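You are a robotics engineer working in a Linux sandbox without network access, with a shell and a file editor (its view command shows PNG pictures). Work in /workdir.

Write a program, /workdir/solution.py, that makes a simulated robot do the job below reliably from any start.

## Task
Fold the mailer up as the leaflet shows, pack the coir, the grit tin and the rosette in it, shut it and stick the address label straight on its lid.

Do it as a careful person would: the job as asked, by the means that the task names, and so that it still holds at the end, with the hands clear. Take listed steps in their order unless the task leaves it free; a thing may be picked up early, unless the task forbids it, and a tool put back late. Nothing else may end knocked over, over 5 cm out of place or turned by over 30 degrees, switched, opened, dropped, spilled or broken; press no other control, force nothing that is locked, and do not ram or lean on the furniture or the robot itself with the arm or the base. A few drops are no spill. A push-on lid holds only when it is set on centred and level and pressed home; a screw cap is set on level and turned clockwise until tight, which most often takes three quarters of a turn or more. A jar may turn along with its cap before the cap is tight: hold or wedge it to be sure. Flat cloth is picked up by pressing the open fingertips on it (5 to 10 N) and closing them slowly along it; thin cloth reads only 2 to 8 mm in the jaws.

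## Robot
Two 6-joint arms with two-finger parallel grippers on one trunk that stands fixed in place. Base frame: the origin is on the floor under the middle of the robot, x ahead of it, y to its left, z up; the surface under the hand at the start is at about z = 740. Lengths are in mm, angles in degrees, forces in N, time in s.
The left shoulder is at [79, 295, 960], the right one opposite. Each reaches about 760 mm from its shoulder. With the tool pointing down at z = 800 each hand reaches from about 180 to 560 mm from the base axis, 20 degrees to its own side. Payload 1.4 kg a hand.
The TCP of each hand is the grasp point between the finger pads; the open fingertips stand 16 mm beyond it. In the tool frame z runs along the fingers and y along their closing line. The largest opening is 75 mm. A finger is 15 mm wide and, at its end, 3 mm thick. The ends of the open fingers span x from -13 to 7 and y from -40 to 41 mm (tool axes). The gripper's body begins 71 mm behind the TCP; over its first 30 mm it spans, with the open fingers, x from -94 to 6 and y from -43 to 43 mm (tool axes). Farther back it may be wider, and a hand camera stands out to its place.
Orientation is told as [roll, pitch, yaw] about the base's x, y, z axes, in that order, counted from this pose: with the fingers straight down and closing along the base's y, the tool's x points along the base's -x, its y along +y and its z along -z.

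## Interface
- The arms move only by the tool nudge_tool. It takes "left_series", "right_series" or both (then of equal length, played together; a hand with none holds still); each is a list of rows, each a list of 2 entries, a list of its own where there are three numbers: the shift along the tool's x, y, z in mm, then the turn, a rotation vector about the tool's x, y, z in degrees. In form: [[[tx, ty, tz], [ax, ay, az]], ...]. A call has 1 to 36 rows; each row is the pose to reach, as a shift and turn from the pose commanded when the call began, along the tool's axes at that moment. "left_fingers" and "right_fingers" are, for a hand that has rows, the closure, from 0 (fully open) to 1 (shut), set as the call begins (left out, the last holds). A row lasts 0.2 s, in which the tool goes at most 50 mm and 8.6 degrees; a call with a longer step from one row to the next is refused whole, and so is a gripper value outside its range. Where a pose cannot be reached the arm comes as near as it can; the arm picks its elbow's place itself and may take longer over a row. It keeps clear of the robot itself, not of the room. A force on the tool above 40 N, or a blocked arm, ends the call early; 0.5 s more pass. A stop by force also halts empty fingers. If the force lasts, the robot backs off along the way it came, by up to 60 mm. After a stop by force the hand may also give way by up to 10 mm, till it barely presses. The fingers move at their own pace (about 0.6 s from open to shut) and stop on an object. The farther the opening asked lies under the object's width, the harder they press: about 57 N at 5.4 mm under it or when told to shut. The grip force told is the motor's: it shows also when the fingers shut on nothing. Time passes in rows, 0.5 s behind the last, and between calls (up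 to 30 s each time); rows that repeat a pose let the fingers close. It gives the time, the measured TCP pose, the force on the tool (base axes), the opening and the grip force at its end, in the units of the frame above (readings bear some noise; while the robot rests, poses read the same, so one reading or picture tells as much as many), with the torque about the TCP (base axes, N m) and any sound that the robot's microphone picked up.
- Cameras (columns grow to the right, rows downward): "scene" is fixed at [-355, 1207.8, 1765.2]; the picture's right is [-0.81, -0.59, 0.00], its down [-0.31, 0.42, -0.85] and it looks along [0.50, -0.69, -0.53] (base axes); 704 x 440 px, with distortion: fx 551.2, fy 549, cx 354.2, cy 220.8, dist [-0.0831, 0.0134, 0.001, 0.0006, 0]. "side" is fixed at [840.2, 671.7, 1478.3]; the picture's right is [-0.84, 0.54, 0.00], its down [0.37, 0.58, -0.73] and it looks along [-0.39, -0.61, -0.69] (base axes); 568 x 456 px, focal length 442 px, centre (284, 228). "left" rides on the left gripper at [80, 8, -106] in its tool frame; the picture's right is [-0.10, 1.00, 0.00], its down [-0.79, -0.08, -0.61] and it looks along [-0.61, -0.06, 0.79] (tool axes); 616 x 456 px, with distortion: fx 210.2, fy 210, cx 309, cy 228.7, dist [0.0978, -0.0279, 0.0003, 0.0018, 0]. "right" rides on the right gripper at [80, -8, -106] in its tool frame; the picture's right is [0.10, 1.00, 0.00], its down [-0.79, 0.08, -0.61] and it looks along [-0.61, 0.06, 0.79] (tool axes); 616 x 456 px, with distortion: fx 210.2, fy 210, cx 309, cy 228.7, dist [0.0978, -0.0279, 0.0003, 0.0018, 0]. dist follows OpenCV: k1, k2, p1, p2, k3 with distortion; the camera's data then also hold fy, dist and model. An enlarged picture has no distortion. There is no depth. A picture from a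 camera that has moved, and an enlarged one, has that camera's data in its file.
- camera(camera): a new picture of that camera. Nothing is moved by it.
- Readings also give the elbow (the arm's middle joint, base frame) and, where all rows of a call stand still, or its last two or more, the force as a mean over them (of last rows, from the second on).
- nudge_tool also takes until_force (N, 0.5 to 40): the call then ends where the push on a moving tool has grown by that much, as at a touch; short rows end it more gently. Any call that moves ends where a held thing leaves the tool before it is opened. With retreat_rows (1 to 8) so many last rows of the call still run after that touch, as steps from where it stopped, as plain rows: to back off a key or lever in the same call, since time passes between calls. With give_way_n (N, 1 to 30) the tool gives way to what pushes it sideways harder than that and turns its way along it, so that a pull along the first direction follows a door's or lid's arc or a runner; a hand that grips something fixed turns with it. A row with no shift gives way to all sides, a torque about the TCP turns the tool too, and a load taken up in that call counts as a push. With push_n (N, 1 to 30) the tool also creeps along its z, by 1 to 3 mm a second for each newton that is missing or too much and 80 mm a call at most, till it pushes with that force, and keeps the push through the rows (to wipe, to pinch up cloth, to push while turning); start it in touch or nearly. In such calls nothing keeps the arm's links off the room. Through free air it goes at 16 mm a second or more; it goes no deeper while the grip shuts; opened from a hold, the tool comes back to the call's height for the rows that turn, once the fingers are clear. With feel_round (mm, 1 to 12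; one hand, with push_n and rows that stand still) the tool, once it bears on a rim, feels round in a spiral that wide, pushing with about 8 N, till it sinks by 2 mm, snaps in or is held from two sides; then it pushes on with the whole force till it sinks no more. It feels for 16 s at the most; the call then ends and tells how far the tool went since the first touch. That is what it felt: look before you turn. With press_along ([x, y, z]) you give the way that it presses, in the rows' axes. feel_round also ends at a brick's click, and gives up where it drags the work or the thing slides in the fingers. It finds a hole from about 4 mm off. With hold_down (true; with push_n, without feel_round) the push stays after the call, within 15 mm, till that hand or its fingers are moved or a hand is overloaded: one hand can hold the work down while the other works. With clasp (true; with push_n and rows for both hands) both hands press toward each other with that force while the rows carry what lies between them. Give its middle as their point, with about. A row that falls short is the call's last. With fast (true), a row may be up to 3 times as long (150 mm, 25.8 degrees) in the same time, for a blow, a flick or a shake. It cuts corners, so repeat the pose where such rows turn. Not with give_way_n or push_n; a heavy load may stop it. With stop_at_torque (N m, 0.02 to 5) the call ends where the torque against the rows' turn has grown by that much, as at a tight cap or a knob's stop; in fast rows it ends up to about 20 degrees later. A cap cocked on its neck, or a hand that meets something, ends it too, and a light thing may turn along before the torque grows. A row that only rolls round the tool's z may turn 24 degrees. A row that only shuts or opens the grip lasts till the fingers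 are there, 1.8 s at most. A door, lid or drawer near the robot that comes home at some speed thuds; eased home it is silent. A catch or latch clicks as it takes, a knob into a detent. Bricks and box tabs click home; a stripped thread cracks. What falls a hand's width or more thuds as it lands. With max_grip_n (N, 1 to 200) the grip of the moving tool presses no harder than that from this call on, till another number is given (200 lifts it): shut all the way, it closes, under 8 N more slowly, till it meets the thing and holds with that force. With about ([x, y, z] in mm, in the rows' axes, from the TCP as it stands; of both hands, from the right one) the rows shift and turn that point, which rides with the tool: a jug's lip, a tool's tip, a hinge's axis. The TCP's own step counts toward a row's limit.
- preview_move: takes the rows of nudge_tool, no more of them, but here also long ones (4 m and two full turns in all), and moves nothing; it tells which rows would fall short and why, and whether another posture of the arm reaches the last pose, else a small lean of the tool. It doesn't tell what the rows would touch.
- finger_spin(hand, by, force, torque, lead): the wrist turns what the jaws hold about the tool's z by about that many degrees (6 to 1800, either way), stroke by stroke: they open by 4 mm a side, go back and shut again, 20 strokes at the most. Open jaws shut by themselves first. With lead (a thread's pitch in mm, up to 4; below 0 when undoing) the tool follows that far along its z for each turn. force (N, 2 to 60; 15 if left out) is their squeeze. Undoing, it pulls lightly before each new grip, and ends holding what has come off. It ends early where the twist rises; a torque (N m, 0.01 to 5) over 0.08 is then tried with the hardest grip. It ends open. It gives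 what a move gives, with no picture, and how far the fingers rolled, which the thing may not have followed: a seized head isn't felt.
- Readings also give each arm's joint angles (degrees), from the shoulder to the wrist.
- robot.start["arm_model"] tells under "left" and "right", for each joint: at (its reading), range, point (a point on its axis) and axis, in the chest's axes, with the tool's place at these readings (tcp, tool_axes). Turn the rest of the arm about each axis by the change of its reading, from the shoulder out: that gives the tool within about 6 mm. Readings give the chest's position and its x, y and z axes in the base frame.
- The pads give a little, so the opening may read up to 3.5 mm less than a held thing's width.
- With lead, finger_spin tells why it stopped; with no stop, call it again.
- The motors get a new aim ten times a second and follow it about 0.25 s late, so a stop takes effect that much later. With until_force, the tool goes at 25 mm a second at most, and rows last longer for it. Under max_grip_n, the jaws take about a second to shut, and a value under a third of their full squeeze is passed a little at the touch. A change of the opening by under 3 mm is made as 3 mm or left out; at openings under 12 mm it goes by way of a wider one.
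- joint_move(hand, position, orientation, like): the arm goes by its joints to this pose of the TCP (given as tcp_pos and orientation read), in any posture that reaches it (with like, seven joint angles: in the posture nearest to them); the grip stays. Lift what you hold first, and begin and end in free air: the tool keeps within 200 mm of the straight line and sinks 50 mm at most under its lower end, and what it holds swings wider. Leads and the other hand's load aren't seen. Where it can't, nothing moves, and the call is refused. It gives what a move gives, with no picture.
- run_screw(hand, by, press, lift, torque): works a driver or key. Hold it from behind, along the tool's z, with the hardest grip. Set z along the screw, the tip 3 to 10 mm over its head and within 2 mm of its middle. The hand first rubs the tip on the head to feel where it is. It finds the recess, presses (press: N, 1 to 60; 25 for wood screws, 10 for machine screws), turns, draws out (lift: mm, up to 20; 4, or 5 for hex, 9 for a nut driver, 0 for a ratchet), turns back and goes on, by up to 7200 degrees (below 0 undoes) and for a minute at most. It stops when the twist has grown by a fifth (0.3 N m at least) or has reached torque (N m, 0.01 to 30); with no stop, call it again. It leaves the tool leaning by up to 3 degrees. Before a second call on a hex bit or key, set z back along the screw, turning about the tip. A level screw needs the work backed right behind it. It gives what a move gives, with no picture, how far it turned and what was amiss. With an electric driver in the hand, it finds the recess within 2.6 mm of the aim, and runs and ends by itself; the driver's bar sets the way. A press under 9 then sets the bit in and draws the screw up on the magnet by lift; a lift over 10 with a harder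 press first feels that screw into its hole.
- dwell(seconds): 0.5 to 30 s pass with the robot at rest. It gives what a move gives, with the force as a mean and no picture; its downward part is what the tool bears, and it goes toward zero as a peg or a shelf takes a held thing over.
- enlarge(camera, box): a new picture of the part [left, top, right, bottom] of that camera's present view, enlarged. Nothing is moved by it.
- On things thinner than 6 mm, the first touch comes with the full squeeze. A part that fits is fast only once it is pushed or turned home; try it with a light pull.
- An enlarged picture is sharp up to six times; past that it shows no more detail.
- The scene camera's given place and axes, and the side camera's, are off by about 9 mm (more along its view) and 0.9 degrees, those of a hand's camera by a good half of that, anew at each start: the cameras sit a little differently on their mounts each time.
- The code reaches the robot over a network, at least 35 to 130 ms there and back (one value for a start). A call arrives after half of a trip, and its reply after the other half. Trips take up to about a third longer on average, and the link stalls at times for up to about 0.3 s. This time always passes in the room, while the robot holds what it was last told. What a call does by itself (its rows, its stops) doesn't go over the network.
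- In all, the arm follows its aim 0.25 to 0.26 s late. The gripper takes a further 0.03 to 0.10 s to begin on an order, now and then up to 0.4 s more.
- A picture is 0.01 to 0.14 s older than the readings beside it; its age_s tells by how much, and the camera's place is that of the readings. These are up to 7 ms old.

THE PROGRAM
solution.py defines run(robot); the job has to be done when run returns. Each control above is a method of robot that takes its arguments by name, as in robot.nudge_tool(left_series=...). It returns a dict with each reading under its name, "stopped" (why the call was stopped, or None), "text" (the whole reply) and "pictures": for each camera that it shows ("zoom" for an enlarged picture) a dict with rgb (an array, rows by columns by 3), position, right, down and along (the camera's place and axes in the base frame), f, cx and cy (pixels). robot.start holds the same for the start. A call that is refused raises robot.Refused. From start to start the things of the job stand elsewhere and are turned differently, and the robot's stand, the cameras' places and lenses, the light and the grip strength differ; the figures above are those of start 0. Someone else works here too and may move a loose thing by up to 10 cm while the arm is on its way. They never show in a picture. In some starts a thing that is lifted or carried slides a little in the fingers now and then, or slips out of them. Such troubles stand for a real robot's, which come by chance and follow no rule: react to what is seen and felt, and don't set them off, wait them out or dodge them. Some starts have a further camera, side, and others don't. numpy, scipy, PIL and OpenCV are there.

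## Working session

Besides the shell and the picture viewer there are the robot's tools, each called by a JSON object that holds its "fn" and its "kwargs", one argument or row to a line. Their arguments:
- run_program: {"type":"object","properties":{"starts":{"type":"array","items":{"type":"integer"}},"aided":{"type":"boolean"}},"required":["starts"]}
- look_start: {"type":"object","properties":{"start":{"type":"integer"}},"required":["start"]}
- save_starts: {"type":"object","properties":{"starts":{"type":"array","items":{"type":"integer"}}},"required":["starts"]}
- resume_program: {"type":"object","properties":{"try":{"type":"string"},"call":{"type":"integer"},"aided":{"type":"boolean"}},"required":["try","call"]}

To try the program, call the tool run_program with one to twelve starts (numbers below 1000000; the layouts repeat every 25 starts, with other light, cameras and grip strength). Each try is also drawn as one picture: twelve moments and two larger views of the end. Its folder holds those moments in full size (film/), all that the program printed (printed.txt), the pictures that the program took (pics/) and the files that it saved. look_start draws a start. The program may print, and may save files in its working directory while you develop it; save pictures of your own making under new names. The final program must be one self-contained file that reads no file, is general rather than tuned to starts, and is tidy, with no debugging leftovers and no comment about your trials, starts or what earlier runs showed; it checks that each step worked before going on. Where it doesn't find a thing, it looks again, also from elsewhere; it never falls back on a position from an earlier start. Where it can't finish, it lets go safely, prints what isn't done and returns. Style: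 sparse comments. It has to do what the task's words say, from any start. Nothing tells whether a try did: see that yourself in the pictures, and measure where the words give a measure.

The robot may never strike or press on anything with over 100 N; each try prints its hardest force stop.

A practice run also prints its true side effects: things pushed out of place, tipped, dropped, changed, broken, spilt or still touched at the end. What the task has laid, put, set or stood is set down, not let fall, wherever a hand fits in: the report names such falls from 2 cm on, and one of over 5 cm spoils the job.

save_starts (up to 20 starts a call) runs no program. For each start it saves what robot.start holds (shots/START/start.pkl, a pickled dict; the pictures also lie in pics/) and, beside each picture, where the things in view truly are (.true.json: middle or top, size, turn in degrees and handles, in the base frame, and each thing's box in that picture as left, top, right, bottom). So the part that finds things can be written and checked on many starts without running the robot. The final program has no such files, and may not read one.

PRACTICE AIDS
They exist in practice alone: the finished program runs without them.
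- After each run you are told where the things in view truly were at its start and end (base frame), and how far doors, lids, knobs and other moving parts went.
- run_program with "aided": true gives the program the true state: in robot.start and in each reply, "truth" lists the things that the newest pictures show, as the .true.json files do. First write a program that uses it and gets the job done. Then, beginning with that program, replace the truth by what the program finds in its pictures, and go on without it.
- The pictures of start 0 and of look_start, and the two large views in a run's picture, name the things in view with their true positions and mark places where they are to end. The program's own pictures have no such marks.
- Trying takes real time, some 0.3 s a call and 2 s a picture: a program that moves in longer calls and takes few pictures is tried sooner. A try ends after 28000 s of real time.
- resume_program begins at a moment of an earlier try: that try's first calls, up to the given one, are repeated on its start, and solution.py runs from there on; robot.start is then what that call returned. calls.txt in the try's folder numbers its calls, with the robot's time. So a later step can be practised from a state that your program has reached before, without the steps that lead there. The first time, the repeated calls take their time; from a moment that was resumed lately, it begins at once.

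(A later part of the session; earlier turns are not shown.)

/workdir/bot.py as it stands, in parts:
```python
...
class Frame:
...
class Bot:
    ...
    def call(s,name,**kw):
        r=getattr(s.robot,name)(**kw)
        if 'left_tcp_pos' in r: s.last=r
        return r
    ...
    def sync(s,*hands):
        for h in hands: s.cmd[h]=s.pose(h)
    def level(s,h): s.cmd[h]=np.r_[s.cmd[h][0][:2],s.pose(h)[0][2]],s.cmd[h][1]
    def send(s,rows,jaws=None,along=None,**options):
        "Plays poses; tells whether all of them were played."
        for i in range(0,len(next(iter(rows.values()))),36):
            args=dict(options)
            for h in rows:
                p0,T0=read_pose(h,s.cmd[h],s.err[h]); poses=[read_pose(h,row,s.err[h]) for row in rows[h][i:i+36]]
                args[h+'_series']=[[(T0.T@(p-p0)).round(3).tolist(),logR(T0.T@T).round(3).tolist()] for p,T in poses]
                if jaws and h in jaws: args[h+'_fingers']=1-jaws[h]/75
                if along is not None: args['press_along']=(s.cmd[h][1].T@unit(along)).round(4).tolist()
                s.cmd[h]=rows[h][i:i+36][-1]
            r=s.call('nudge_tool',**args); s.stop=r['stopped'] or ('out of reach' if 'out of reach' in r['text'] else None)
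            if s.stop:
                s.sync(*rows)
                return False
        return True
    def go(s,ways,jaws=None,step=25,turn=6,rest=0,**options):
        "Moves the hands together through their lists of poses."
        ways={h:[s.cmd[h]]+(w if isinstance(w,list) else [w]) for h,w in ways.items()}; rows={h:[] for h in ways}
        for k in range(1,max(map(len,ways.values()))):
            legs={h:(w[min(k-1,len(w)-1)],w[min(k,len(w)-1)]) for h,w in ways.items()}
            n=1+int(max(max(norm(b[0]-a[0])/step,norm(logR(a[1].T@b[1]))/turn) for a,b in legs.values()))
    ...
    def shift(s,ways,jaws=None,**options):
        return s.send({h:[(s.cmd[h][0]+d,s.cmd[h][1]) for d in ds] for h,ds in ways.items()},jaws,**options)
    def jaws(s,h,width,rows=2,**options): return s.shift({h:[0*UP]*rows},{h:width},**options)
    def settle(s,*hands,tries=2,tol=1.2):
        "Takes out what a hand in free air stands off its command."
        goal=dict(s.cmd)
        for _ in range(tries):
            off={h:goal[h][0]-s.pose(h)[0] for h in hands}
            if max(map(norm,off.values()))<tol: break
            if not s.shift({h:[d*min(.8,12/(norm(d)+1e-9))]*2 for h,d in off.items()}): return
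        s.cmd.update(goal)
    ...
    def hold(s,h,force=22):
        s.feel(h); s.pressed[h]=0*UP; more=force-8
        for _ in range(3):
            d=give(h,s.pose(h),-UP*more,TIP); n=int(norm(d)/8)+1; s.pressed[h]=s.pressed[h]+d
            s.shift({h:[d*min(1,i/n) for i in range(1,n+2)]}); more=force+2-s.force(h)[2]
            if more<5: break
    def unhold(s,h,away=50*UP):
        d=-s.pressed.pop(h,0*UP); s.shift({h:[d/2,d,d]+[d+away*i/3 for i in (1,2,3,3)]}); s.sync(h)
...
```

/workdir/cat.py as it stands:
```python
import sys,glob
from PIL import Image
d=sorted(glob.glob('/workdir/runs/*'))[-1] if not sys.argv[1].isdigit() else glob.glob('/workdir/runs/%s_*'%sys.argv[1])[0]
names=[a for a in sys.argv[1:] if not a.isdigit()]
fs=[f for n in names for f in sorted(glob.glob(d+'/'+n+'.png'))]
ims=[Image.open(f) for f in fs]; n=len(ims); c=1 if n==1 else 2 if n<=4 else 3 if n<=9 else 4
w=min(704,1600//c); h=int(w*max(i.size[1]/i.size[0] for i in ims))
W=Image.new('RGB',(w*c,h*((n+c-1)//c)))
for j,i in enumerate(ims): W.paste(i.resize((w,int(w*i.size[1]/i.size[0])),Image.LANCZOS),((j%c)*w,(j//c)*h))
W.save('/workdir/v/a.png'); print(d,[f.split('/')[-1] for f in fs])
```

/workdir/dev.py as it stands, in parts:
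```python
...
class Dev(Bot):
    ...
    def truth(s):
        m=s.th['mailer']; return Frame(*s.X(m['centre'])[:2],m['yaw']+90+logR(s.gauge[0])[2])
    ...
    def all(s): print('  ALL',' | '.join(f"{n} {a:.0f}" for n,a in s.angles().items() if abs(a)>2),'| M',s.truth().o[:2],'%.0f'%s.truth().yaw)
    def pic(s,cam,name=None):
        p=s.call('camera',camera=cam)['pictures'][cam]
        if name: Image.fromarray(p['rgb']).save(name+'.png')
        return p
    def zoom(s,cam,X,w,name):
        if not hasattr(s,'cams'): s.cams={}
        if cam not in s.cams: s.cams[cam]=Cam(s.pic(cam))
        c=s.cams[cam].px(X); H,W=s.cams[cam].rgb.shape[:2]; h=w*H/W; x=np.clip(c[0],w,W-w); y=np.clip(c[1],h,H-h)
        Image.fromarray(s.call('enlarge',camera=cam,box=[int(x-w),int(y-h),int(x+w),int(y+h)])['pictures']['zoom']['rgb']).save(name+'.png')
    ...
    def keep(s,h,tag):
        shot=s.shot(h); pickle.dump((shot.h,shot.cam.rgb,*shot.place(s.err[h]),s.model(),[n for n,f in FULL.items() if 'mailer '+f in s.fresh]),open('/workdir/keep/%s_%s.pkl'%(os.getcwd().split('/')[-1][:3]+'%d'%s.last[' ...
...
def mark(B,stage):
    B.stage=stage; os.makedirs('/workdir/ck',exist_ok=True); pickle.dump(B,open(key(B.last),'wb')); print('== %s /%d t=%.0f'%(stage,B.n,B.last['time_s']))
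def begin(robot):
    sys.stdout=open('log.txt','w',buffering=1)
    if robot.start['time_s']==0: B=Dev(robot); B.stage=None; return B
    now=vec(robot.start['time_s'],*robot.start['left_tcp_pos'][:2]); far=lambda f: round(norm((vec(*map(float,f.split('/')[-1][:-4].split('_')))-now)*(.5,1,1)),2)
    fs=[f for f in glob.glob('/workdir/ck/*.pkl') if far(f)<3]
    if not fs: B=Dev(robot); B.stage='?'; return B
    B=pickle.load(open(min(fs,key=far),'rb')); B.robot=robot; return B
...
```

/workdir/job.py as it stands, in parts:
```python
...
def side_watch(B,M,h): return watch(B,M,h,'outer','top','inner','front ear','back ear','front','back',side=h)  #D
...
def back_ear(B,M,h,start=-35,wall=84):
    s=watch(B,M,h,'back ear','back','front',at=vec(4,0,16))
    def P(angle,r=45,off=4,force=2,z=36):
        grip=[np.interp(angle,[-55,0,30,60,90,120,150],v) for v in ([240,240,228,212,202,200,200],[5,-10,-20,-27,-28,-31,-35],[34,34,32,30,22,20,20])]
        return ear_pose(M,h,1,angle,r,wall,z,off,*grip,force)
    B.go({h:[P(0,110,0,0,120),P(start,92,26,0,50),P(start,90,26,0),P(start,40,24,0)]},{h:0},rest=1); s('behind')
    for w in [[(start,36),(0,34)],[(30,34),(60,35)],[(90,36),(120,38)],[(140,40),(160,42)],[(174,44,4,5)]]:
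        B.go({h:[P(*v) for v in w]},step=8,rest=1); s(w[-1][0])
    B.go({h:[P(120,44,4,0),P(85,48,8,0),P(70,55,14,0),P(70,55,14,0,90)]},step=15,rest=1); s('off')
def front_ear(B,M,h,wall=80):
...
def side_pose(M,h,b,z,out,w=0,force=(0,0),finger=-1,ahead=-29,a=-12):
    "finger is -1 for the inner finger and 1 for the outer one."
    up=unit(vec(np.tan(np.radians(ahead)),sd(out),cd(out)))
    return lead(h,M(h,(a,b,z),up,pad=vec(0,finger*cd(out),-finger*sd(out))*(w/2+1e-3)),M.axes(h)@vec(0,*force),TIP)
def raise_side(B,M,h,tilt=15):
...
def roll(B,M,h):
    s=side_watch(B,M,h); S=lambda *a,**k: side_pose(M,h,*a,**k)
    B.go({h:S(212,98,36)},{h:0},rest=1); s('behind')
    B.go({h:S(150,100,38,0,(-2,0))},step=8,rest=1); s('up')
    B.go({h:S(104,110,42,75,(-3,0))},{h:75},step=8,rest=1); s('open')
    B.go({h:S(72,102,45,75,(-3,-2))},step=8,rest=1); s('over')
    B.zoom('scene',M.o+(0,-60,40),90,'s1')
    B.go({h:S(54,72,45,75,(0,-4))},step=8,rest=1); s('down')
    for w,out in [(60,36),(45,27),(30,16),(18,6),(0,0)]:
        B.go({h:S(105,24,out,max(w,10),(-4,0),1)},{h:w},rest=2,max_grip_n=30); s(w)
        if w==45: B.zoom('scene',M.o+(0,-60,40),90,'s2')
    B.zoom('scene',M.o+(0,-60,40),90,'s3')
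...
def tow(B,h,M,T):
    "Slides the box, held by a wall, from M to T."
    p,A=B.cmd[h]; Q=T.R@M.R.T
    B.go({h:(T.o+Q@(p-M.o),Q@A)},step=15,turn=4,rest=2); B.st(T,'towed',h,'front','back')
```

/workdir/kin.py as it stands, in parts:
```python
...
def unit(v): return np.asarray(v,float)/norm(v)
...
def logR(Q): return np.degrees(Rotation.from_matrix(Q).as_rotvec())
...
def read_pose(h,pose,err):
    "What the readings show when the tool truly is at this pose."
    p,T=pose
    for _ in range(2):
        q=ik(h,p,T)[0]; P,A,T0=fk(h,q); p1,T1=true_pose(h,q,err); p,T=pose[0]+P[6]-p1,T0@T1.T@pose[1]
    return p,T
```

```bash
cd /workdir; python3 - <<'E'
s=open('bot.py').read()
a=s.index('    def send'); b=s.index('    def go')
s=s[:a]+'''    def send(s,rows,jaws=None,along=None,**options):
        "Plays poses; tells whether all of them were played."
        for i in range(0,len(next(iter(rows.values()))),36):
            args=dict(options)
            for h in rows:
                p0,T0=read_pose(h,s.cmd[h],s.err[h]); poses=[read_pose(h,row,s.err[h]) for row in rows[h][i:i+36]]
                args[h+'_series']=[[(T0.T@(p-p0)).round(3).tolist(),logR(T0.T@T).round(3).tolist()] for p,T in poses]
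                if jaws and h in jaws: args[h+'_fingers']=1-jaws[h]/75
                if along is not None: args['press_along']=(s.cmd[h][1].T@unit(along)).round(4).tolist()
                s.cmd[h]=rows[h][i:i+36][-1]
            r=s.call('nudge_tool',**args); s.stop=r['stopped'] or ('out of reach' if 'out of reach' in r['text'] else None)
            if s.stop:
                s.sync(*rows)
                return False
        return True
    def insist(s,ways,jaws=None,**options):
        "A move that goes on when card gives way between the fingers."
        for _ in range(3):
            if s.go(ways,jaws,**options) or 'left the tool' not in s.stop: break
'''+s[b:]
open('bot.py','w').write(s)
s=open('job.py').read()
s=s.replace("B.go({h:[P(120,44,4,0),P(85,48,8,0),P(70,55,14,0),P(70,55,14,0,90)]},step=15,rest=1); s('off')","B.go({h:[P(140,44,4,0),P(110,44,4,0),P(100,40,4,0,60),P(100,40,4,0,95)]},step=15,rest=1); s('off')")
s=s.replace("[(174,44,4,5)]]:\n        B.go({h:[P(*v) for v in w]},step=8,rest=1); s(w[-1][0])","[(176,44,4,5)]]:\n        B.go({h:[P(*v) for v in w]},step=8,rest=1)\n    s('in')")
a=s.index('    for w,out in [(60'); b=s.index('def tow')
s=s[:a]+'''    for w,out in [(55,34),(36,20),(20,8),(0,0)]:
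        B.insist({h:S(105,22,out,max(w,10),(0,0),1)},{h:w},rest=2,max_grip_n=200 if w==0 else 30); s(w)
    B.jaws(h,24); s('open')
    B.zoom('scene',M.o+(0,-60,40),90,'s3')
'''+s[b:]
s=s.replace("    B.zoom('scene',M.o+(0,-60,40),90,'s1')\n","")
open('job.py','w').write(s)
E
```

```text
(no output)
```

{"fn": "resume_program", "kwargs": {
  "try": "101_start15",
  "call": 140,
  "aided": true
}}

```text
start 15: the program crashed; ended at 299 s after 1 calls; force stops 0; side effects: parcel front is still touched; picture: runs/109_start15/film.png
truly, at the start (base frame, mm): mailer middle [368.0, 19.0, 741.0], turned -91.0 degrees; coir middle [482.0, 425.0, 760.0], turned -83.0 degrees; mailer inside top [372.0, 19.0, 743.0], turned -91.0 degrees; grit tin middle [398.0, 415.0, 760.0], turned -83.0 degrees; rosette middle [315.0, 407.0, 766.0], turned -83.0 degrees; address label middle [375.0, -320.0, 815.0], turned -100.0 degrees; mailer right front ear middle [269.0, -109.0, 741.0], turned to -0.0 degrees (shut 90.0, open 0.0); mailer front wall middle [269.0, 20.0, 741.0], turned to 0.0 degrees (shut 90.0, open 0.0); mailer right outer wall middle [366.0, -119.0, 741.0], turned to 0.0 degrees (shut 90.0, open 0.0); mailer right wall top middle [365.0, -157.0, 741.0], turned to 0.0 degrees (shut 90.0, open 0.0); mailer right inner wall middle [365.0, -194.0, 741.0], turned to 0.0 degrees (shut 90.0, open 0.0); mailer left front ear middle [272.0, 149.0, 741.0], turned to -0.0 degrees (shut 90.0, open 0.0); mailer right back ear middle [463.0, -111.0, 741.0], turned to 0.0 degrees (shut 90.0, open 0.0); mailer back wall middle [466.0, 18.0, 741.0], turned to -0.0 degrees (shut 90.0, open 0.0); mailer left outer wall middle [369.0, 157.0, 741.0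], turned to 0.0 degrees (shut 90.0, open 0.0); goods board middle [398.0, 415.0, 744.0], turned -83.0 degrees
truly, at the end (base frame, mm): mailer middle [382.0, 64.0, 742.0], turned -91.0 degrees; coir middle [482.0, 425.0, 760.0], turned -83.0 degrees; mailer inside top [386.0, 64.0, 743.0], turned -91.0 degrees; grit tin middle [398.0, 415.0, 760.0], turned -83.0 degrees; rosette middle [315.0, 407.0, 766.0], turned -83.0 degrees; address label middle [375.0, -320.0, 815.0], turned -100.0 degrees; mailer right front ear middle [316.0, -63.0, 775.0], turned to 0.8 degrees (shut 90.0, open 0.0); mailer front wall middle [318.0, 66.0, 776.0], turned to 90.6 degrees (shut 90.0, open 0.0); mailer left lid wing middle [445.0, 181.0, 874.0], turned to 4.9 degrees (shut 90.0, open 0.0); mailer right outer wall middle [379.0, -74.0, 742.0], turned to 0.7 degrees (shut 90.0, open 0.0); mailer right wall top middle [378.0, -112.0, 742.0], turned to 0.3 degrees (shut 90.0, open 0.0); mailer right back ear middle [455.0, -63.0, 775.0], turned to -27.0 degrees (shut 90.0, open 0.0); mailer back wall middle [445.0, 63.0, 776.0], turned to 91.4 degrees (shut 90.0, open 0.0); mailer right lid wing middle [442.0, -55.0, 874.0], turned to 0.2 degrees (shut 90.0, open 0.0); mailer right inner wall middle [377.0, -149.0, 747.0], turned to 6.4 degrees (shut 90.0, open 0.0); mailer left back ear middle [420.0, 170.0, 774.0], turned to 75.5 degrees (shut 90.0, open 0.0)
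truly, parts that move: mailer right front ear turns from 90 (shut) to 0 (open) degrees: -0 at the start, -0 to 0.8 on the way, 0.8 at the end; mailer front wall turns from 90 (shut) to 0 (open) degrees: 0 at the start, 0 to 90.6 on the way, 90.6 at the end; mailer right outer wall turns from 90 (shut) to 0 (open) degrees: 0 at the start, 0 to 0.7 on the way, 0.7 at the end; mailer right wall top turns from 90 (shut) to 0 (open) degrees: 0 at the start, 0 to 0.3 on the way, 0.3 at the end; mailer right inner wall turns from 90 (shut) to 0 (open) degrees: 0 at the start, 0 to 6.4 on the way, 6.4 at the end; mailer left front ear turns from 90 (shut) to 0 (open) degrees: -0 at the start, -0 to -0 on the way, -0 at the end; mailer right back ear turns from 90 (shut) to 0 (open) degrees: 0 at the start, -27 to 0 on the way, -27 at the end; mailer back wall turns from 90 (shut) to 0 (open) degrees: -0 at the start, -0 to 91.4 on the way, 91.4 at the end
Traceback (most recent call last):
  File "solution.py", line 8, in run
    hold_ears(B,M,L); B.jaws(R,30); B.shift({R:[UP*z for z in (20,40,60,80,100,100)]}); B.sync(R); s('free')
    ^^^^^^^^^
NameError: name 'hold_ears' is not defined
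```

```bash
cd /workdir; ./lg | tail -n +6; python3 cat.py 's?'
```

```text
    hold_ears(B,M,L); B.jaws(R,30); B.shift({R:[UP*z for z in (20,40,60,80,100,100)]}); B.sync(R); s('free')
    ^^^^^^^^^
NameError: name 'hold_ears' is not defined
141 299.2 s cameraTraceback (most recent call last):
  File "/workdir/cat.py", line 7, in <module>
    w=min(704,1600//c); h=int(w*max(i.size[1]/i.size[0] for i in ims))
                                ~~~^^^^^^^^^^^^^^^^^^^^^^^^^^^^^^^^^^
ValueError: max() iterable argument is empty
```

```bash
cd /workdir; cat > lint.py <<'E'
import sys,symtable,builtins,importlib
for m in sys.argv[1:] or ['solution','job','bot','see']:
    mod=importlib.import_module(m)
    def walk(t):
        for s in t.get_symbols():
            if s.is_global() and s.is_referenced() and not hasattr(mod,s.get_name()) and not hasattr(builtins,s.get_name()): print('UNDEFINED',m,t.get_name(),s.get_name())
        for c in t.get_children(): walk(c)
    walk(symtable.symtable(open(m+'.py').read(),m,'exec'))
E
cat >> job.py <<'E'
def hold_ears(B,M,h,a=2):
    s=side_watch(B,M,h); S=lambda b,z,a=a: side_pose(M,h,b,z,0,ahead=-34,a=a)
    B.go({h:[S(170,100,-10),S(106,90,-8),S(106,40),S(106,13)]},{h:46},rest=1); B.settle(h); s('over')
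    B.go({h:S(100,13)},{h:20},rest=1); B.settle(h); B.jaws(h,0); s('shut')
E
python3 lint.py
```

```text
UNDEFINED see top a
UNDEFINED see top v
UNDEFINED see top m
```

{"fn": "resume_program", "kwargs": {
  "try": "101_start15",
  "call": 140,
  "aided": true
}}

```text
start 15: the program ran to its end; ended at 390 s after 52 calls; force stops 0; side effects: parcel left front ear is still touched; parcel left back ear is still touched; parcel right side is still touched; parcel right inner is still touched; picture: runs/110_start15/film.png
truly, at the start (base frame, mm): mailer middle [368.0, 19.0, 741.0], turned -91.0 degrees; coir middle [482.0, 425.0, 760.0], turned -83.0 degrees; mailer inside top [372.0, 19.0, 743.0], turned -91.0 degrees; grit tin middle [398.0, 415.0, 760.0], turned -83.0 degrees; rosette middle [315.0, 407.0, 766.0], turned -83.0 degrees; address label middle [375.0, -320.0, 815.0], turned -100.0 degrees; mailer right front ear middle [269.0, -109.0, 741.0], turned to -0.0 degrees (shut 90.0, open 0.0); mailer front wall middle [269.0, 20.0, 741.0], turned to 0.0 degrees (shut 90.0, open 0.0); mailer right outer wall middle [366.0, -119.0, 741.0], turned to 0.0 degrees (shut 90.0, open 0.0); mailer right wall top middle [365.0, -157.0, 741.0], turned to 0.0 degrees (shut 90.0, open 0.0); mailer right inner wall middle [365.0, -194.0, 741.0], turned to 0.0 degrees (shut 90.0, open 0.0); mailer left front ear middle [272.0, 149.0, 741.0], turned to -0.0 degrees (shut 90.0, open 0.0); mailer right back ear middle [463.0, -111.0, 741.0], turned to 0.0 degrees (shut 90.0, open 0.0); mailer back wall middle [466.0, 18.0, 741.0], turned to -0.0 degrees (shut 90.0, open 0.0); mailer left outer wall middle [369.0, 157.0, 741.0], turned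 to 0.0 degrees (shut 90.0, open 0.0); goods board middle [398.0, 415.0, 744.0], turned -83.0 degrees
truly, at the end (base frame, mm): mailer middle [399.0, 106.0, 742.0], turned -85.0 degrees; coir middle [482.0, 425.0, 760.0], turned -83.0 degrees; mailer inside top [403.0, 107.0, 743.0], turned -85.0 degrees; grit tin middle [398.0, 415.0, 760.0], turned -83.0 degrees; rosette middle [315.0, 407.0, 766.0], turned -83.0 degrees; address label middle [375.0, -320.0, 815.0], turned -100.0 degrees; mailer right front ear middle [372.0, 3.0, 776.0], turned to 89.5 degrees (shut 90.0, open 0.0); mailer right inner wall middle [406.0, 20.0, 777.0], turned to 64.7 degrees (shut 90.0, open 0.0); mailer right outer wall middle [408.0, 3.0, 776.0], turned to 89.2 degrees (shut 90.0, open 0.0); mailer left front ear middle [354.0, 202.0, 776.0], turned to 90.5 degrees (shut 90.0, open 0.0); mailer right wall top middle [408.0, 6.0, 810.0], turned to 97.4 degrees (shut 90.0, open 0.0); mailer left back ear middle [427.0, 209.0, 776.0], turned to 90.6 degrees (shut 90.0, open 0.0); mailer left outer wall middle [386.0, 244.0, 742.0], turned to 0.5 degrees (shut 90.0, open 0.0); mailer right back ear middle [445.0, 10.0, 776.0], turned to 89.5 degrees (shut 90.0, open 0.0); mailer left wall top middle [383.0, 282.0, 742.0], turned to 0.2 degrees (shut 90.0, open 0.0); mailer front wall middle [334.0, 101.0, 776.0], turned to 88.3 degrees (shut 90.0, open 0.0)
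truly, parts that move: mailer right front ear turns from 90 (shut) to 0 (open) degrees: -0 at the start, -0 to 171.4 on the way, 89.5 at the end; mailer front wall turns from 90 (shut) to 0 (open) degrees: 0 at the start, 0 to 90.7 on the way, 88.3 at the end; mailer right outer wall turns from 90 (shut) to 0 (open) degrees: 0 at the start, -0.7 to 90.4 on the way, 89.2 at the end; mailer right wall top turns from 90 (shut) to 0 (open) degrees: 0 at the start, 0 to 98.4 on the way, 97.4 at the end; mailer right inner wall turns from 90 (shut) to 0 (open) degrees: 0 at the start, 0 to 65.1 on the way, 64.7 at the end; mailer left front ear turns from 90 (shut) to 0 (open) degrees: -0 at the start, -0 to 91.8 on the way, 90.5 at the end; mailer right back ear turns from 90 (shut) to 0 (open) degrees: 0 at the start, -27 to 160.3 on the way, 89.5 at the end; mailer back wall turns from 90 (shut) to 0 (open) degrees: -0 at the start, -0 to 91.4 on the way, 86.5 at the end
```

```bash
cd /workdir; ./lg | tail -n +6; python3 cat.py 's?'
```

```text
in r [66 59 45] F [-6  3  2] w0 be=160 bac=90 fro=90 M 9 9 r4 t0
off r [25 98 95] F [ 1 -1 -4] w0 be=83 bac=? fro=90 M 8 9 r4 t0
behind r [-92 151  40] F [0 1 3] w0 fe=1 fro=90 bac=? M 0 0 r0 t0
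in r [-69  59  35] F [ 7 -1 -3] w0 fe=171 fro=90 bac=? M -11 -2 r-6 t0
off r [-28  95  95] F [ 1 -1 -3] w0 fe=91 fro=90 bac=? M -8 -2 r-5 t0
  ALL front 90 | back 90 | lid -2 | left front ear 88 | left back ear 88 | left wing 5 | left inner 13 | right front ear 91 | right back ear 75 | right inner 6 | M [389.9  96. ] 1
== x /166 t=350
tilted r [-11 235 191] F [ 0 -2 -4] w50 out=? top=0 inn=6 fe=? be=? fro=90 bac=90 M 1 4 r1 t13
233.85295878757088 86.8237737373031
near r [-16 256  94] F [0 0 5] w50 out=0 top=0 inn=6 fe=? be=? fro=90 bac=90 M 1 4 r1 t13
in r [-16 223  86] F [-2  2  3] w50 out=-0 top=0 inn=6 fe=? be=? fro=90 bac=90 M 1 4 r1 t13
shut r [-16 216  97] F [-1  1 -4] w2 out=-1 top=7 inn=17 fe=? be=? fro=90 bac=90 M 1 3 r1 t13
level r [-16 206  78] F [ 0  5 -7] w2 out=12 top=20 inn=22 fe=91 be=? fro=90 bac=90 M 2 -0 r1 t2
up r [-11  97 132] F [-3  9  0] w2 out=86 top=8 inn=5 fe=91 be=? fro=88 bac=? M 5 3 r2 t0
back r [-13 175 109] F [ 5 -2  1] w2 out=46 top=13 inn=10 fe=91 be=? fro=88 bac=? M 4 2 r1 t0
off r [-14 259 140] F [ 3 -1  0] w50 out=? top=12 inn=9 fe=? be=? fro=88 bac=86 M 4 1 r1 t0
== x /178 t=371
behind r [-18 213 100] F [-5  1  2] w0 out=40 top=12 inn=9 fe=? be=? fro=88 bac=86 M 0 0 r0 t0
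up r [-19 149 103] F [-5  3  2] w0 out=60 top=13 inn=10 fe=91 be=86 fro=? bac=? M 0 0 r0 t0
open r [-16 131  89] F [-1  2  4] w75 out=84 top=15 inn=11 fe=91 be=89 fro=? bac=? M 0 0 r0 t0
over r [-19 101  75] F [-4  6  5] w75 out=90 top=32 inn=22 fe=91 be=90 fro=? bac=? M 0 0 r0 t0
down r [-18  84  43] F [-3  4  6] w75 out=90 top=76 inn=22 fe=91 be=90 fro=88 bac=? M 0 0 r0 t0
55 r [-14  83  40] F [ 1  2 -1] w54 out=89 top=98 inn=22 fe=90 be=90 fro=88 bac=? M 2 2 r1 t0
    #185 stopped in row 5 (right hand): the held thing left the tool; the commanded pose is now the measured one
36 r [-12  88  30] F [-5  6  6] w34 out=90 top=98 inn=51 fe=90 be=90 fro=88 bac=? M 2 3 r1 t0
20 r [-11  91  27] F [-5  7  9] w23 out=89 top=98 inn=64 fe=90 be=90 fro=88 bac=? M 2 4 r1 t0
0 r [-9 90 28] F [-4  9 11] w22 out=89 top=97 inn=65 fe=90 be=90 fro=88 bac=? M 3 5 r2 t0
open r [-9 93 25] F [-2  3  5] w25 out=89 top=97 inn=65 fe=90 be=90 fro=88 bac=? M 4 1 r2 t0
  ALL front 88 | back 86 | lid -4 | left front ear 90 | left back ear 91 | left wing 5 | left inner 13 | right front ear 90 | right back ear 90 | right outer 89 | right top 97 | right inner 65 | M [397.9  97.9] 4
== x /192 t=390
192 390.2 s camera
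/workdir/runs/110_start15 ['s3.png', 's4.png']
```

```bash
cd /workdir; python3 - <<'E'
s=open('job.py').read()
a=s.index('    for w,out in [(55'); b=s.index('def tow')
s=s[:a]+'''    for w,out,z in [(60,34,22),(52,18,15),(46,0,9),(32,0,9),(20,0,10),(0,0,10)]:
        B.insist({h:S(106,z,out,max(w,10),(0,0),1)},{h:w},rest=2); s(w)
    B.jaws(h,36); s('open')
    B.zoom('scene',M.o+(0,-60,40),90,'s3')
'''+s[b:]
open('job.py','w').write(s)
E
cat > solution.py <<'E'
import sys; sys.path.insert(0,'/workdir')
from dev import *
from job import *
def run(robot):
    B=begin(robot); M=B.truth(); roll(B,M,R); B.all(); B.pic(R,'s4')
    mark(B,'x')
E
python3 lint.py job
```

```text
(no output)
```

{"fn": "resume_program", "kwargs": {
  "try": "110_start15",
  "call": 178,
  "aided": true
}}

```text
start 15: the program ran to its end; ended at 393 s after 16 calls; force stops 0; side effects: parcel left front ear is still touched; parcel left back ear is still touched; picture: runs/111_start15/film.png
truly, at the start (base frame, mm): mailer middle [368.0, 19.0, 741.0], turned -91.0 degrees; coir middle [482.0, 425.0, 760.0], turned -83.0 degrees; mailer inside top [372.0, 19.0, 743.0], turned -91.0 degrees; grit tin middle [398.0, 415.0, 760.0], turned -83.0 degrees; rosette middle [315.0, 407.0, 766.0], turned -83.0 degrees; address label middle [375.0, -320.0, 815.0], turned -100.0 degrees; mailer right front ear middle [269.0, -109.0, 741.0], turned to -0.0 degrees (shut 90.0, open 0.0); mailer front wall middle [269.0, 20.0, 741.0], turned to 0.0 degrees (shut 90.0, open 0.0); mailer right outer wall middle [366.0, -119.0, 741.0], turned to 0.0 degrees (shut 90.0, open 0.0); mailer right wall top middle [365.0, -157.0, 741.0], turned to 0.0 degrees (shut 90.0, open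 0.0); mailer right inner wall middle [365.0, -194.0, 741.0], turned to 0.0 degrees (shut 90.0, open 0.0); mailer left front ear middle [272.0, 149.0, 741.0], turned to -0.0 degrees (shut 90.0, open 0.0); mailer right back ear middle [463.0, -111.0, 741.0], turned to 0.0 degrees (shut 90.0, open 0.0); mailer back wall middle [466.0, 18.0, 741.0], turned to -0.0 degrees (shut 90.0, open 0.0); mailer left outer wall middle [369.0, 157.0, 741.0], turned to 0.0 degrees (shut 90.0, open 0.0); goods board middle [398.0, 415.0, 744.0], turned -83.0 degrees
truly, at the end (base frame, mm): mailer middle [398.0, 108.0, 742.0], turned -85.0 degrees; coir middle [482.0, 425.0, 760.0], turned -83.0 degrees; mailer inside top [402.0, 109.0, 743.0], turned -85.0 degrees; grit tin middle [398.0, 415.0, 760.0], turned -83.0 degrees; rosette middle [315.0, 407.0, 766.0], turned -83.0 degrees; address label middle [375.0, -320.0, 815.0], turned -100.0 degrees; mailer right front ear middle [371.0, 5.0, 776.0], turned to 89.6 degrees (shut 90.0, open 0.0); mailer right outer wall middle [407.0, 5.0, 776.0], turned to 89.7 degrees (shut 90.0, open 0.0); mailer right inner wall middle [407.0, 12.0, 778.0], turned to 99.1 degrees (shut 90.0, open 0.0); mailer left front ear middle [354.0, 204.0, 776.0], turned to 91.3 degrees (shut 90.0, open 0.0); mailer left back ear middle [427.0, 210.0, 776.0], turned to 91.3 degrees (shut 90.0, open 0.0); mailer left outer wall middle [386.0, 246.0, 742.0], turned to 0.5 degrees (shut 90.0, open 0.0); mailer right wall top middle [407.0, 8.0, 811.0], turned to 80.3 degrees (shut 90.0, open 0.0); mailer right back ear middle [444.0, 12.0, 776.0], turned to 89.6 degrees (shut 90.0, open 0.0); mailer left wall top middle [383.0, 283.0, 742.0], turned to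 0.2 degrees (shut 90.0, open 0.0); mailer front wall middle [334.0, 103.0, 776.0], turned to 88.4 degrees (shut 90.0, open 0.0)
truly, parts that move: mailer right front ear turns from 90 (shut) to 0 (open) degrees: -0 at the start, -0 to 171.4 on the way, 89.6 at the end; mailer front wall turns from 90 (shut) to 0 (open) degrees: 0 at the start, 0 to 90.7 on the way, 88.4 at the end; mailer right outer wall turns from 90 (shut) to 0 (open) degrees: 0 at the start, -0.7 to 90.4 on the way, 89.7 at the end; mailer right wall top turns from 90 (shut) to 0 (open) degrees: 0 at the start, 0 to 99.3 on the way, 80.3 at the end; mailer right inner wall turns from 90 (shut) to 0 (open) degrees: 0 at the start, 0 to 104.1 on the way, 99.1 at the end; mailer left front ear turns from 90 (shut) to 0 (open) degrees: -0 at the start, -0 to 92 on the way, 91.3 at the end; mailer right back ear turns from 90 (shut) to 0 (open) degrees: 0 at the start, -27 to 160.3 on the way, 89.6 at the end; mailer back wall turns from 90 (shut) to 0 (open) degrees: -0 at the start, -0 to 91.4 on the way, 86.5 at the end
```

```bash
cd /workdir; ./lg | tail -n +5; python3 cat.py 's?'
```

```text
down r [-18  85  43] F [-3  4  6] w75 out=90 top=76 inn=22 fe=91 be=90 fro=88 bac=? M 0 0 r0 t0
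60 r [-13  80  43] F [ 1  1 -3] w60 out=90 top=91 inn=20 fe=90 be=90 fro=88 bac=? M 2 2 r1 t0
52 r [-10  79  31] F [-4  6  6] w50 out=90 top=99 inn=33 fe=90 be=90 fro=88 bac=? M 2 4 r2 t0
46 r [-9 79 15] F [-2  5  4] w44 out=90 top=99 inn=49 fe=90 be=90 fro=88 bac=? M 2 4 r2 t0
32 r [-10  88  12] F [ 4 -5  0] w32 out=90 top=99 inn=62 fe=90 be=90 fro=88 bac=? M 2 4 r1 t0
    #188 stopped in row 3 (right hand): the held thing left the tool; the commanded pose is now the measured one
20 r [-9 94 12] F [-4  5  1] w20 out=89 top=77 inn=94 fe=90 be=90 fro=88 bac=? M 2 4 r2 t0
0 r [-9 99 12] F [ 2 -4  2] w8 out=90 top=76 inn=104 fe=90 be=90 fro=88 bac=? M 3 4 r2 t0
open r [-10  99  11] F [ 1 -2  1] w35 out=90 top=80 inn=99 fe=90 be=90 fro=88 bac=? M 3 3 r2 t0
  ALL front 88 | back 86 | lid -4 | left front ear 91 | left back ear 91 | left wing 5 | left inner 13 | right front ear 90 | right back ear 90 | right outer 90 | right top 80 | right inner 99 | M [397.   99.9] 4
== x /194 t=392
194 392.5 s camera
/workdir/runs/111_start15 ['s3.png', 's4.png']
```

```bash
cd /workdir; cat >> job.py <<'E'
def seat(B,M,h):
    s=side_watch(B,M,h); S=lambda *a,**k: side_pose(M,h,*a,**k)
    B.go({h:[S(100,60,0),S(100,92,0)]}); B.go({h:S(99.5,84,0,a=5)},{h:0},rest=2); B.settle(h); s('over')
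    B.hold(h,22); s('pressed'); B.unhold(h,20*UP); s('off')
def hold_side(B,M,h):
    s=side_watch(B,M,h); S=lambda b,z: side_pose(M,h,b,z,0,ahead=-30,a=0)
    B.go({h:[S(100,95),S(100,30)]},{h:36},rest=1); B.settle(h); B.jaws(h,0); s('held')
def let_go(B,M,h):
    B.jaws(h,40); B.shift({h:[UP*z for z in (10,30,50,70,90,110)]})
E
cat > solution.py <<'E'
import sys; sys.path.insert(0,'/workdir')
from dev import *
from job import *
def run(robot):
    B=begin(robot); M=B.truth(); seat(B,M,R); B.keep(R,'seated'); M=B.truth(); hold_side(B,M,R); let_go(B,M,L); B.all(); B.keep(L,'letgo')
    tow(B,R,B.truth(),Frame(385,70,0)); M=B.truth(); mark(B,'x')
    raise_side(B,M,L); M=B.truth(); roll(B,M,L); seat(B,B.truth(),L); B.keep(L,'seated'); let_go(B,M,R); B.all()
    mark(B,'x')
E
python3 lint.py job
```

```text
(no output)
```

{"fn": "resume_program", "kwargs": {
  "try": "111_start15",
  "call": 194,
  "aided": true
}}

```text
start 15: the program ran to its end; ended at 473 s after 55 calls; force stops 0; side effects: none; picture: runs/112_start15/film.png
truly, at the start (base frame, mm): mailer middle [368.0, 19.0, 741.0], turned -91.0 degrees; coir middle [482.0, 425.0, 760.0], turned -83.0 degrees; mailer inside top [372.0, 19.0, 743.0], turned -91.0 degrees; grit tin middle [398.0, 415.0, 760.0], turned -83.0 degrees; rosette middle [315.0, 407.0, 766.0], turned -83.0 degrees; address label middle [375.0, -320.0, 815.0], turned -100.0 degrees; mailer right front ear middle [269.0, -109.0, 741.0], turned to -0.0 degrees (shut 90.0, open 0.0); mailer front wall middle [269.0, 20.0, 741.0], turned to 0.0 degrees (shut 90.0, open 0.0); mailer right outer wall middle [366.0, -119.0, 741.0], turned to 0.0 degrees (shut 90.0, open 0.0); mailer right wall top middle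 [365.0, -157.0, 741.0], turned to 0.0 degrees (shut 90.0, open 0.0); mailer right inner wall middle [365.0, -194.0, 741.0], turned to 0.0 degrees (shut 90.0, open 0.0); mailer left front ear middle [272.0, 149.0, 741.0], turned to -0.0 degrees (shut 90.0, open 0.0); mailer right back ear middle [463.0, -111.0, 741.0], turned to 0.0 degrees (shut 90.0, open 0.0); mailer back wall middle [466.0, 18.0, 741.0], turned to -0.0 degrees (shut 90.0, open 0.0); mailer left outer wall middle [369.0, 157.0, 741.0], turned to 0.0 degrees (shut 90.0, open 0.0); goods board middle [398.0, 415.0, 744.0], turned -83.0 degrees
truly, at the end (base frame, mm): mailer middle [387.0, 81.0, 741.0], turned -89.0 degrees; coir middle [482.0, 425.0, 760.0], turned -83.0 degrees; mailer inside top [391.0, 81.0, 743.0], turned -89.0 degrees; grit tin middle [398.0, 415.0, 760.0], turned -83.0 degrees; rosette middle [315.0, 407.0, 766.0], turned -83.0 degrees; address label middle [375.0, -320.0, 815.0], turned -100.0 degrees; mailer left front ear middle [349.0, 186.0, 775.0], turned to 76.8 degrees (shut 90.0, open 0.0); mailer left back ear middle [423.0, 188.0, 776.0], turned to 75.5 degrees (shut 90.0, open 0.0); mailer left outer wall middle [384.0, 218.0, 749.0], turned to 12.2 degrees (shut 90.0, open 0.0); mailer right wall top middle [389.0, -20.0, 810.0], turned to 92.7 degrees (shut 90.0, open 0.0); mailer left wall top middle [384.0, 255.0, 757.0], turned to -1.1 degrees (shut 90.0, open 0.0); mailer right lid wing middle [464.0, -36.0, 873.0], turned to -1.2 degrees (shut 90.0, open 0.0); mailer left inner wall middle [383.0, 287.0, 775.0], turned to 19.8 degrees (shut 90.0, open 0.0); mailer left lid wing middle [457.0, 200.0, 873.0], turned to 4.7 degrees (shut 90.0, open 0.0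); mailer right inner wall middle [389.0, -16.0, 776.0], turned to 86.7 degrees (shut 90.0, open 0.0); mailer right outer wall middle [389.0, -23.0, 776.0], turned to 89.6 degrees (shut 90.0, open 0.0)
truly, parts that move: mailer right front ear turns from 90 (shut) to 0 (open) degrees: -0 at the start, -0 to 90.6 on the way, 89.6 at the end; mailer front wall turns from 90 (shut) to 0 (open) degrees: 0 at the start, 0 to 88.5 on the way, 88.5 at the end; mailer right outer wall turns from 90 (shut) to 0 (open) degrees: 0 at the start, 0 to 90.4 on the way, 89.6 at the end; mailer right wall top turns from 90 (shut) to 0 (open) degrees: 0 at the start, 0 to 99.3 on the way, 92.7 at the end; mailer right inner wall turns from 90 (shut) to 0 (open) degrees: 0 at the start, 0 to 104.1 on the way, 86.7 at the end; mailer left front ear turns from 90 (shut) to 0 (open) degrees: -0 at the start, -0 to 92 on the way, 76.8 at the end; mailer right back ear turns from 90 (shut) to 0 (open) degrees: 0 at the start, 0 to 90.1 on the way, 89.6 at the end; mailer back wall turns from 90 (shut) to 0 (open) degrees: -0 at the start, -0 to 87.2 on the way, 87.2 at the end
```

```bash
cd /workdir; ./lg; python3 cat.py 's?'
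```

```text
over r [ 5 99 84] F [-5  5  1] w0 out=90 top=80 inn=99 fe=90 be=90 fro=? bac=? M 0 0 r0 t0
pressed r [ 2 99 73] F [-3  0 20] w0 out=90 top=94 inn=85 fe=90 be=90 fro=? bac=? M 0 0 r0 t0
off r [ 7 98 89] F [ 0  0 -4] w0 out=90 top=94 inn=85 fe=90 be=90 fro=? bac=? M 1 -0 r0 t0
held r [  2 100  31] F [-5  5  2] w9 out=90 top=94 inn=87 fe=90 be=90 fro=88 bac=? M 0 1 r0 t0
  ALL front 88 | back 86 | lid -4 | left front ear 84 | left back ear 76 | left wing 5 | left inner 13 | right front ear 90 | right back ear 90 | right outer 90 | right top 94 | right inner 87 | M [398.  100.9] 4
towed r [ 3 94 31] F [ 3 -5  2] w9 fro=88 bac=? M -2 9 r1 t1
== x /209 t=412
tilted l [ -9 235 194] F [-2 -2 -1] w50 out=? top=? inn=13 fe=? be=? fro=88 bac=87 M 2 -4 r-1 t14
228.75513971515883 100.63230022406663
near l [-10 251 112] F [0 0 2] w50 out=? top=0 inn=13 fe=? be=? fro=88 bac=87 M 2 -4 r-1 t14
in l [-11 216  98] F [ 3  4 -2] w50 out=0 top=0 inn=13 fe=? be=? fro=88 bac=? M 2 -4 r0 t14
shut l [-10 211 109] F [ 2  3 -3] w2 out=2 top=3 inn=19 fe=? be=? fro=88 bac=? M 2 -4 r-1 t14
level l [ -9 199  86] F [ 3  5 -4] w2 out=22 top=7 inn=23 fe=? be=? fro=88 bac=? M 3 -4 r-1 t2
up l [ -7  94 130] F [-6  5  0] w2 out=82 top=2 inn=16 fe=89 be=? fro=? bac=? M 6 -11 r-1 t0
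back l [-10 171 109] F [-3  0  2] w2 out=45 top=3 inn=19 fe=85 be=? fro=88 bac=? M 3 -7 r-1 t1
off l [ -6 260 139] F [-4 -4 -1] w50 out=? top=1 inn=16 fe=? be=? fro=88 bac=87 M 3 -7 r-1 t0
behind l [-10 211 102] F [0 1 2] w0 out=? top=1 inn=16 fe=? be=? fro=88 bac=87 M 1 -1 r0 t0
up l [-14 145 103] F [ 1  1 -1] w0 out=23 top=-1 inn=20 fe=84 be=? fro=? bac=? M 1 -2 r0 t0
open l [-12 130  88] F [0 0 3] w75 out=23 top=-1 inn=20 fe=84 be=77 fro=? bac=? M 1 -2 r0 t0
over l [-13  97  76] F [-1  1  3] w75 out=23 top=-1 inn=20 fe=84 be=77 fro=? bac=? M 1 -2 r0 t0
down l [-13  84  41] F [0 2 3] w75 out=23 top=-1 inn=20 fe=84 be=77 fro=? bac=? M 1 -2 r0 t0
60 l [-8 80 41] F [ 0  0 -4] w60 out=23 top=-1 inn=? fe=85 be=77 fro=88 bac=? M 1 -2 r0 t0
52 l [-7 80 26] F [-4  1  2] w52 out=23 top=-1 inn=? fe=86 be=77 fro=88 bac=? M 1 -2 r0 t0
46 l [-6 82 11] F [-3  2  2] w46 out=23 top=-1 inn=? fe=86 be=77 fro=88 bac=? M 1 -2 r0 t0
32 l [-8 90  9] F [ 1 -1 -3] w32 out=23 top=-1 inn=? fe=86 be=77 fro=88 bac=? M 1 -2 r0 t0
20 l [-7 98 10] F [ 4 -3 -3] w20 out=23 top=-1 inn=20 fe=84 be=77 fro=? bac=? M 1 -2 r0 t0
0 l [ -8 101  11] F [ 4 -3  0] w2 out=23 top=-1 inn=20 fe=90 be=77 fro=? bac=? M 1 -2 r0 t0
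open l [-6 99 11] F [ 3 -3 -2] w36 out=20 top=-1 inn=? fe=84 be=76 fro=88 bac=? M 1 -0 r0 t0
over l [  5 100  84] F [-4  1  1] w0 out=21 top=-1 inn=? fe=84 be=76 fro=? bac=? M -1 0 r0 t0
pressed l [15 98 20] F [ 6  0 20] w0 out=5 top=-1 inn=? fe=77 be=76 fro=? bac=87 M -1 0 r0 t0
off l [  8 102  40] F [ 0  0 -3] w0 out=12 top=-1 inn=20 fe=77 be=76 fro=? bac=? M -1 1 r0 t0
  ALL front 88 | back 87 | lid -4 | left front ear 77 | left back ear 76 | left wing 5 | left outer 12 | left inner 20 | right front ear 90 | right back ear 90 | right outer 90 | right top 93 | right inner 87 | M [385.5  73.1] 0
== x /249 t=473
249 472.7 s nudge_tool
/workdir/runs/112_start15 ['s3.png']
```

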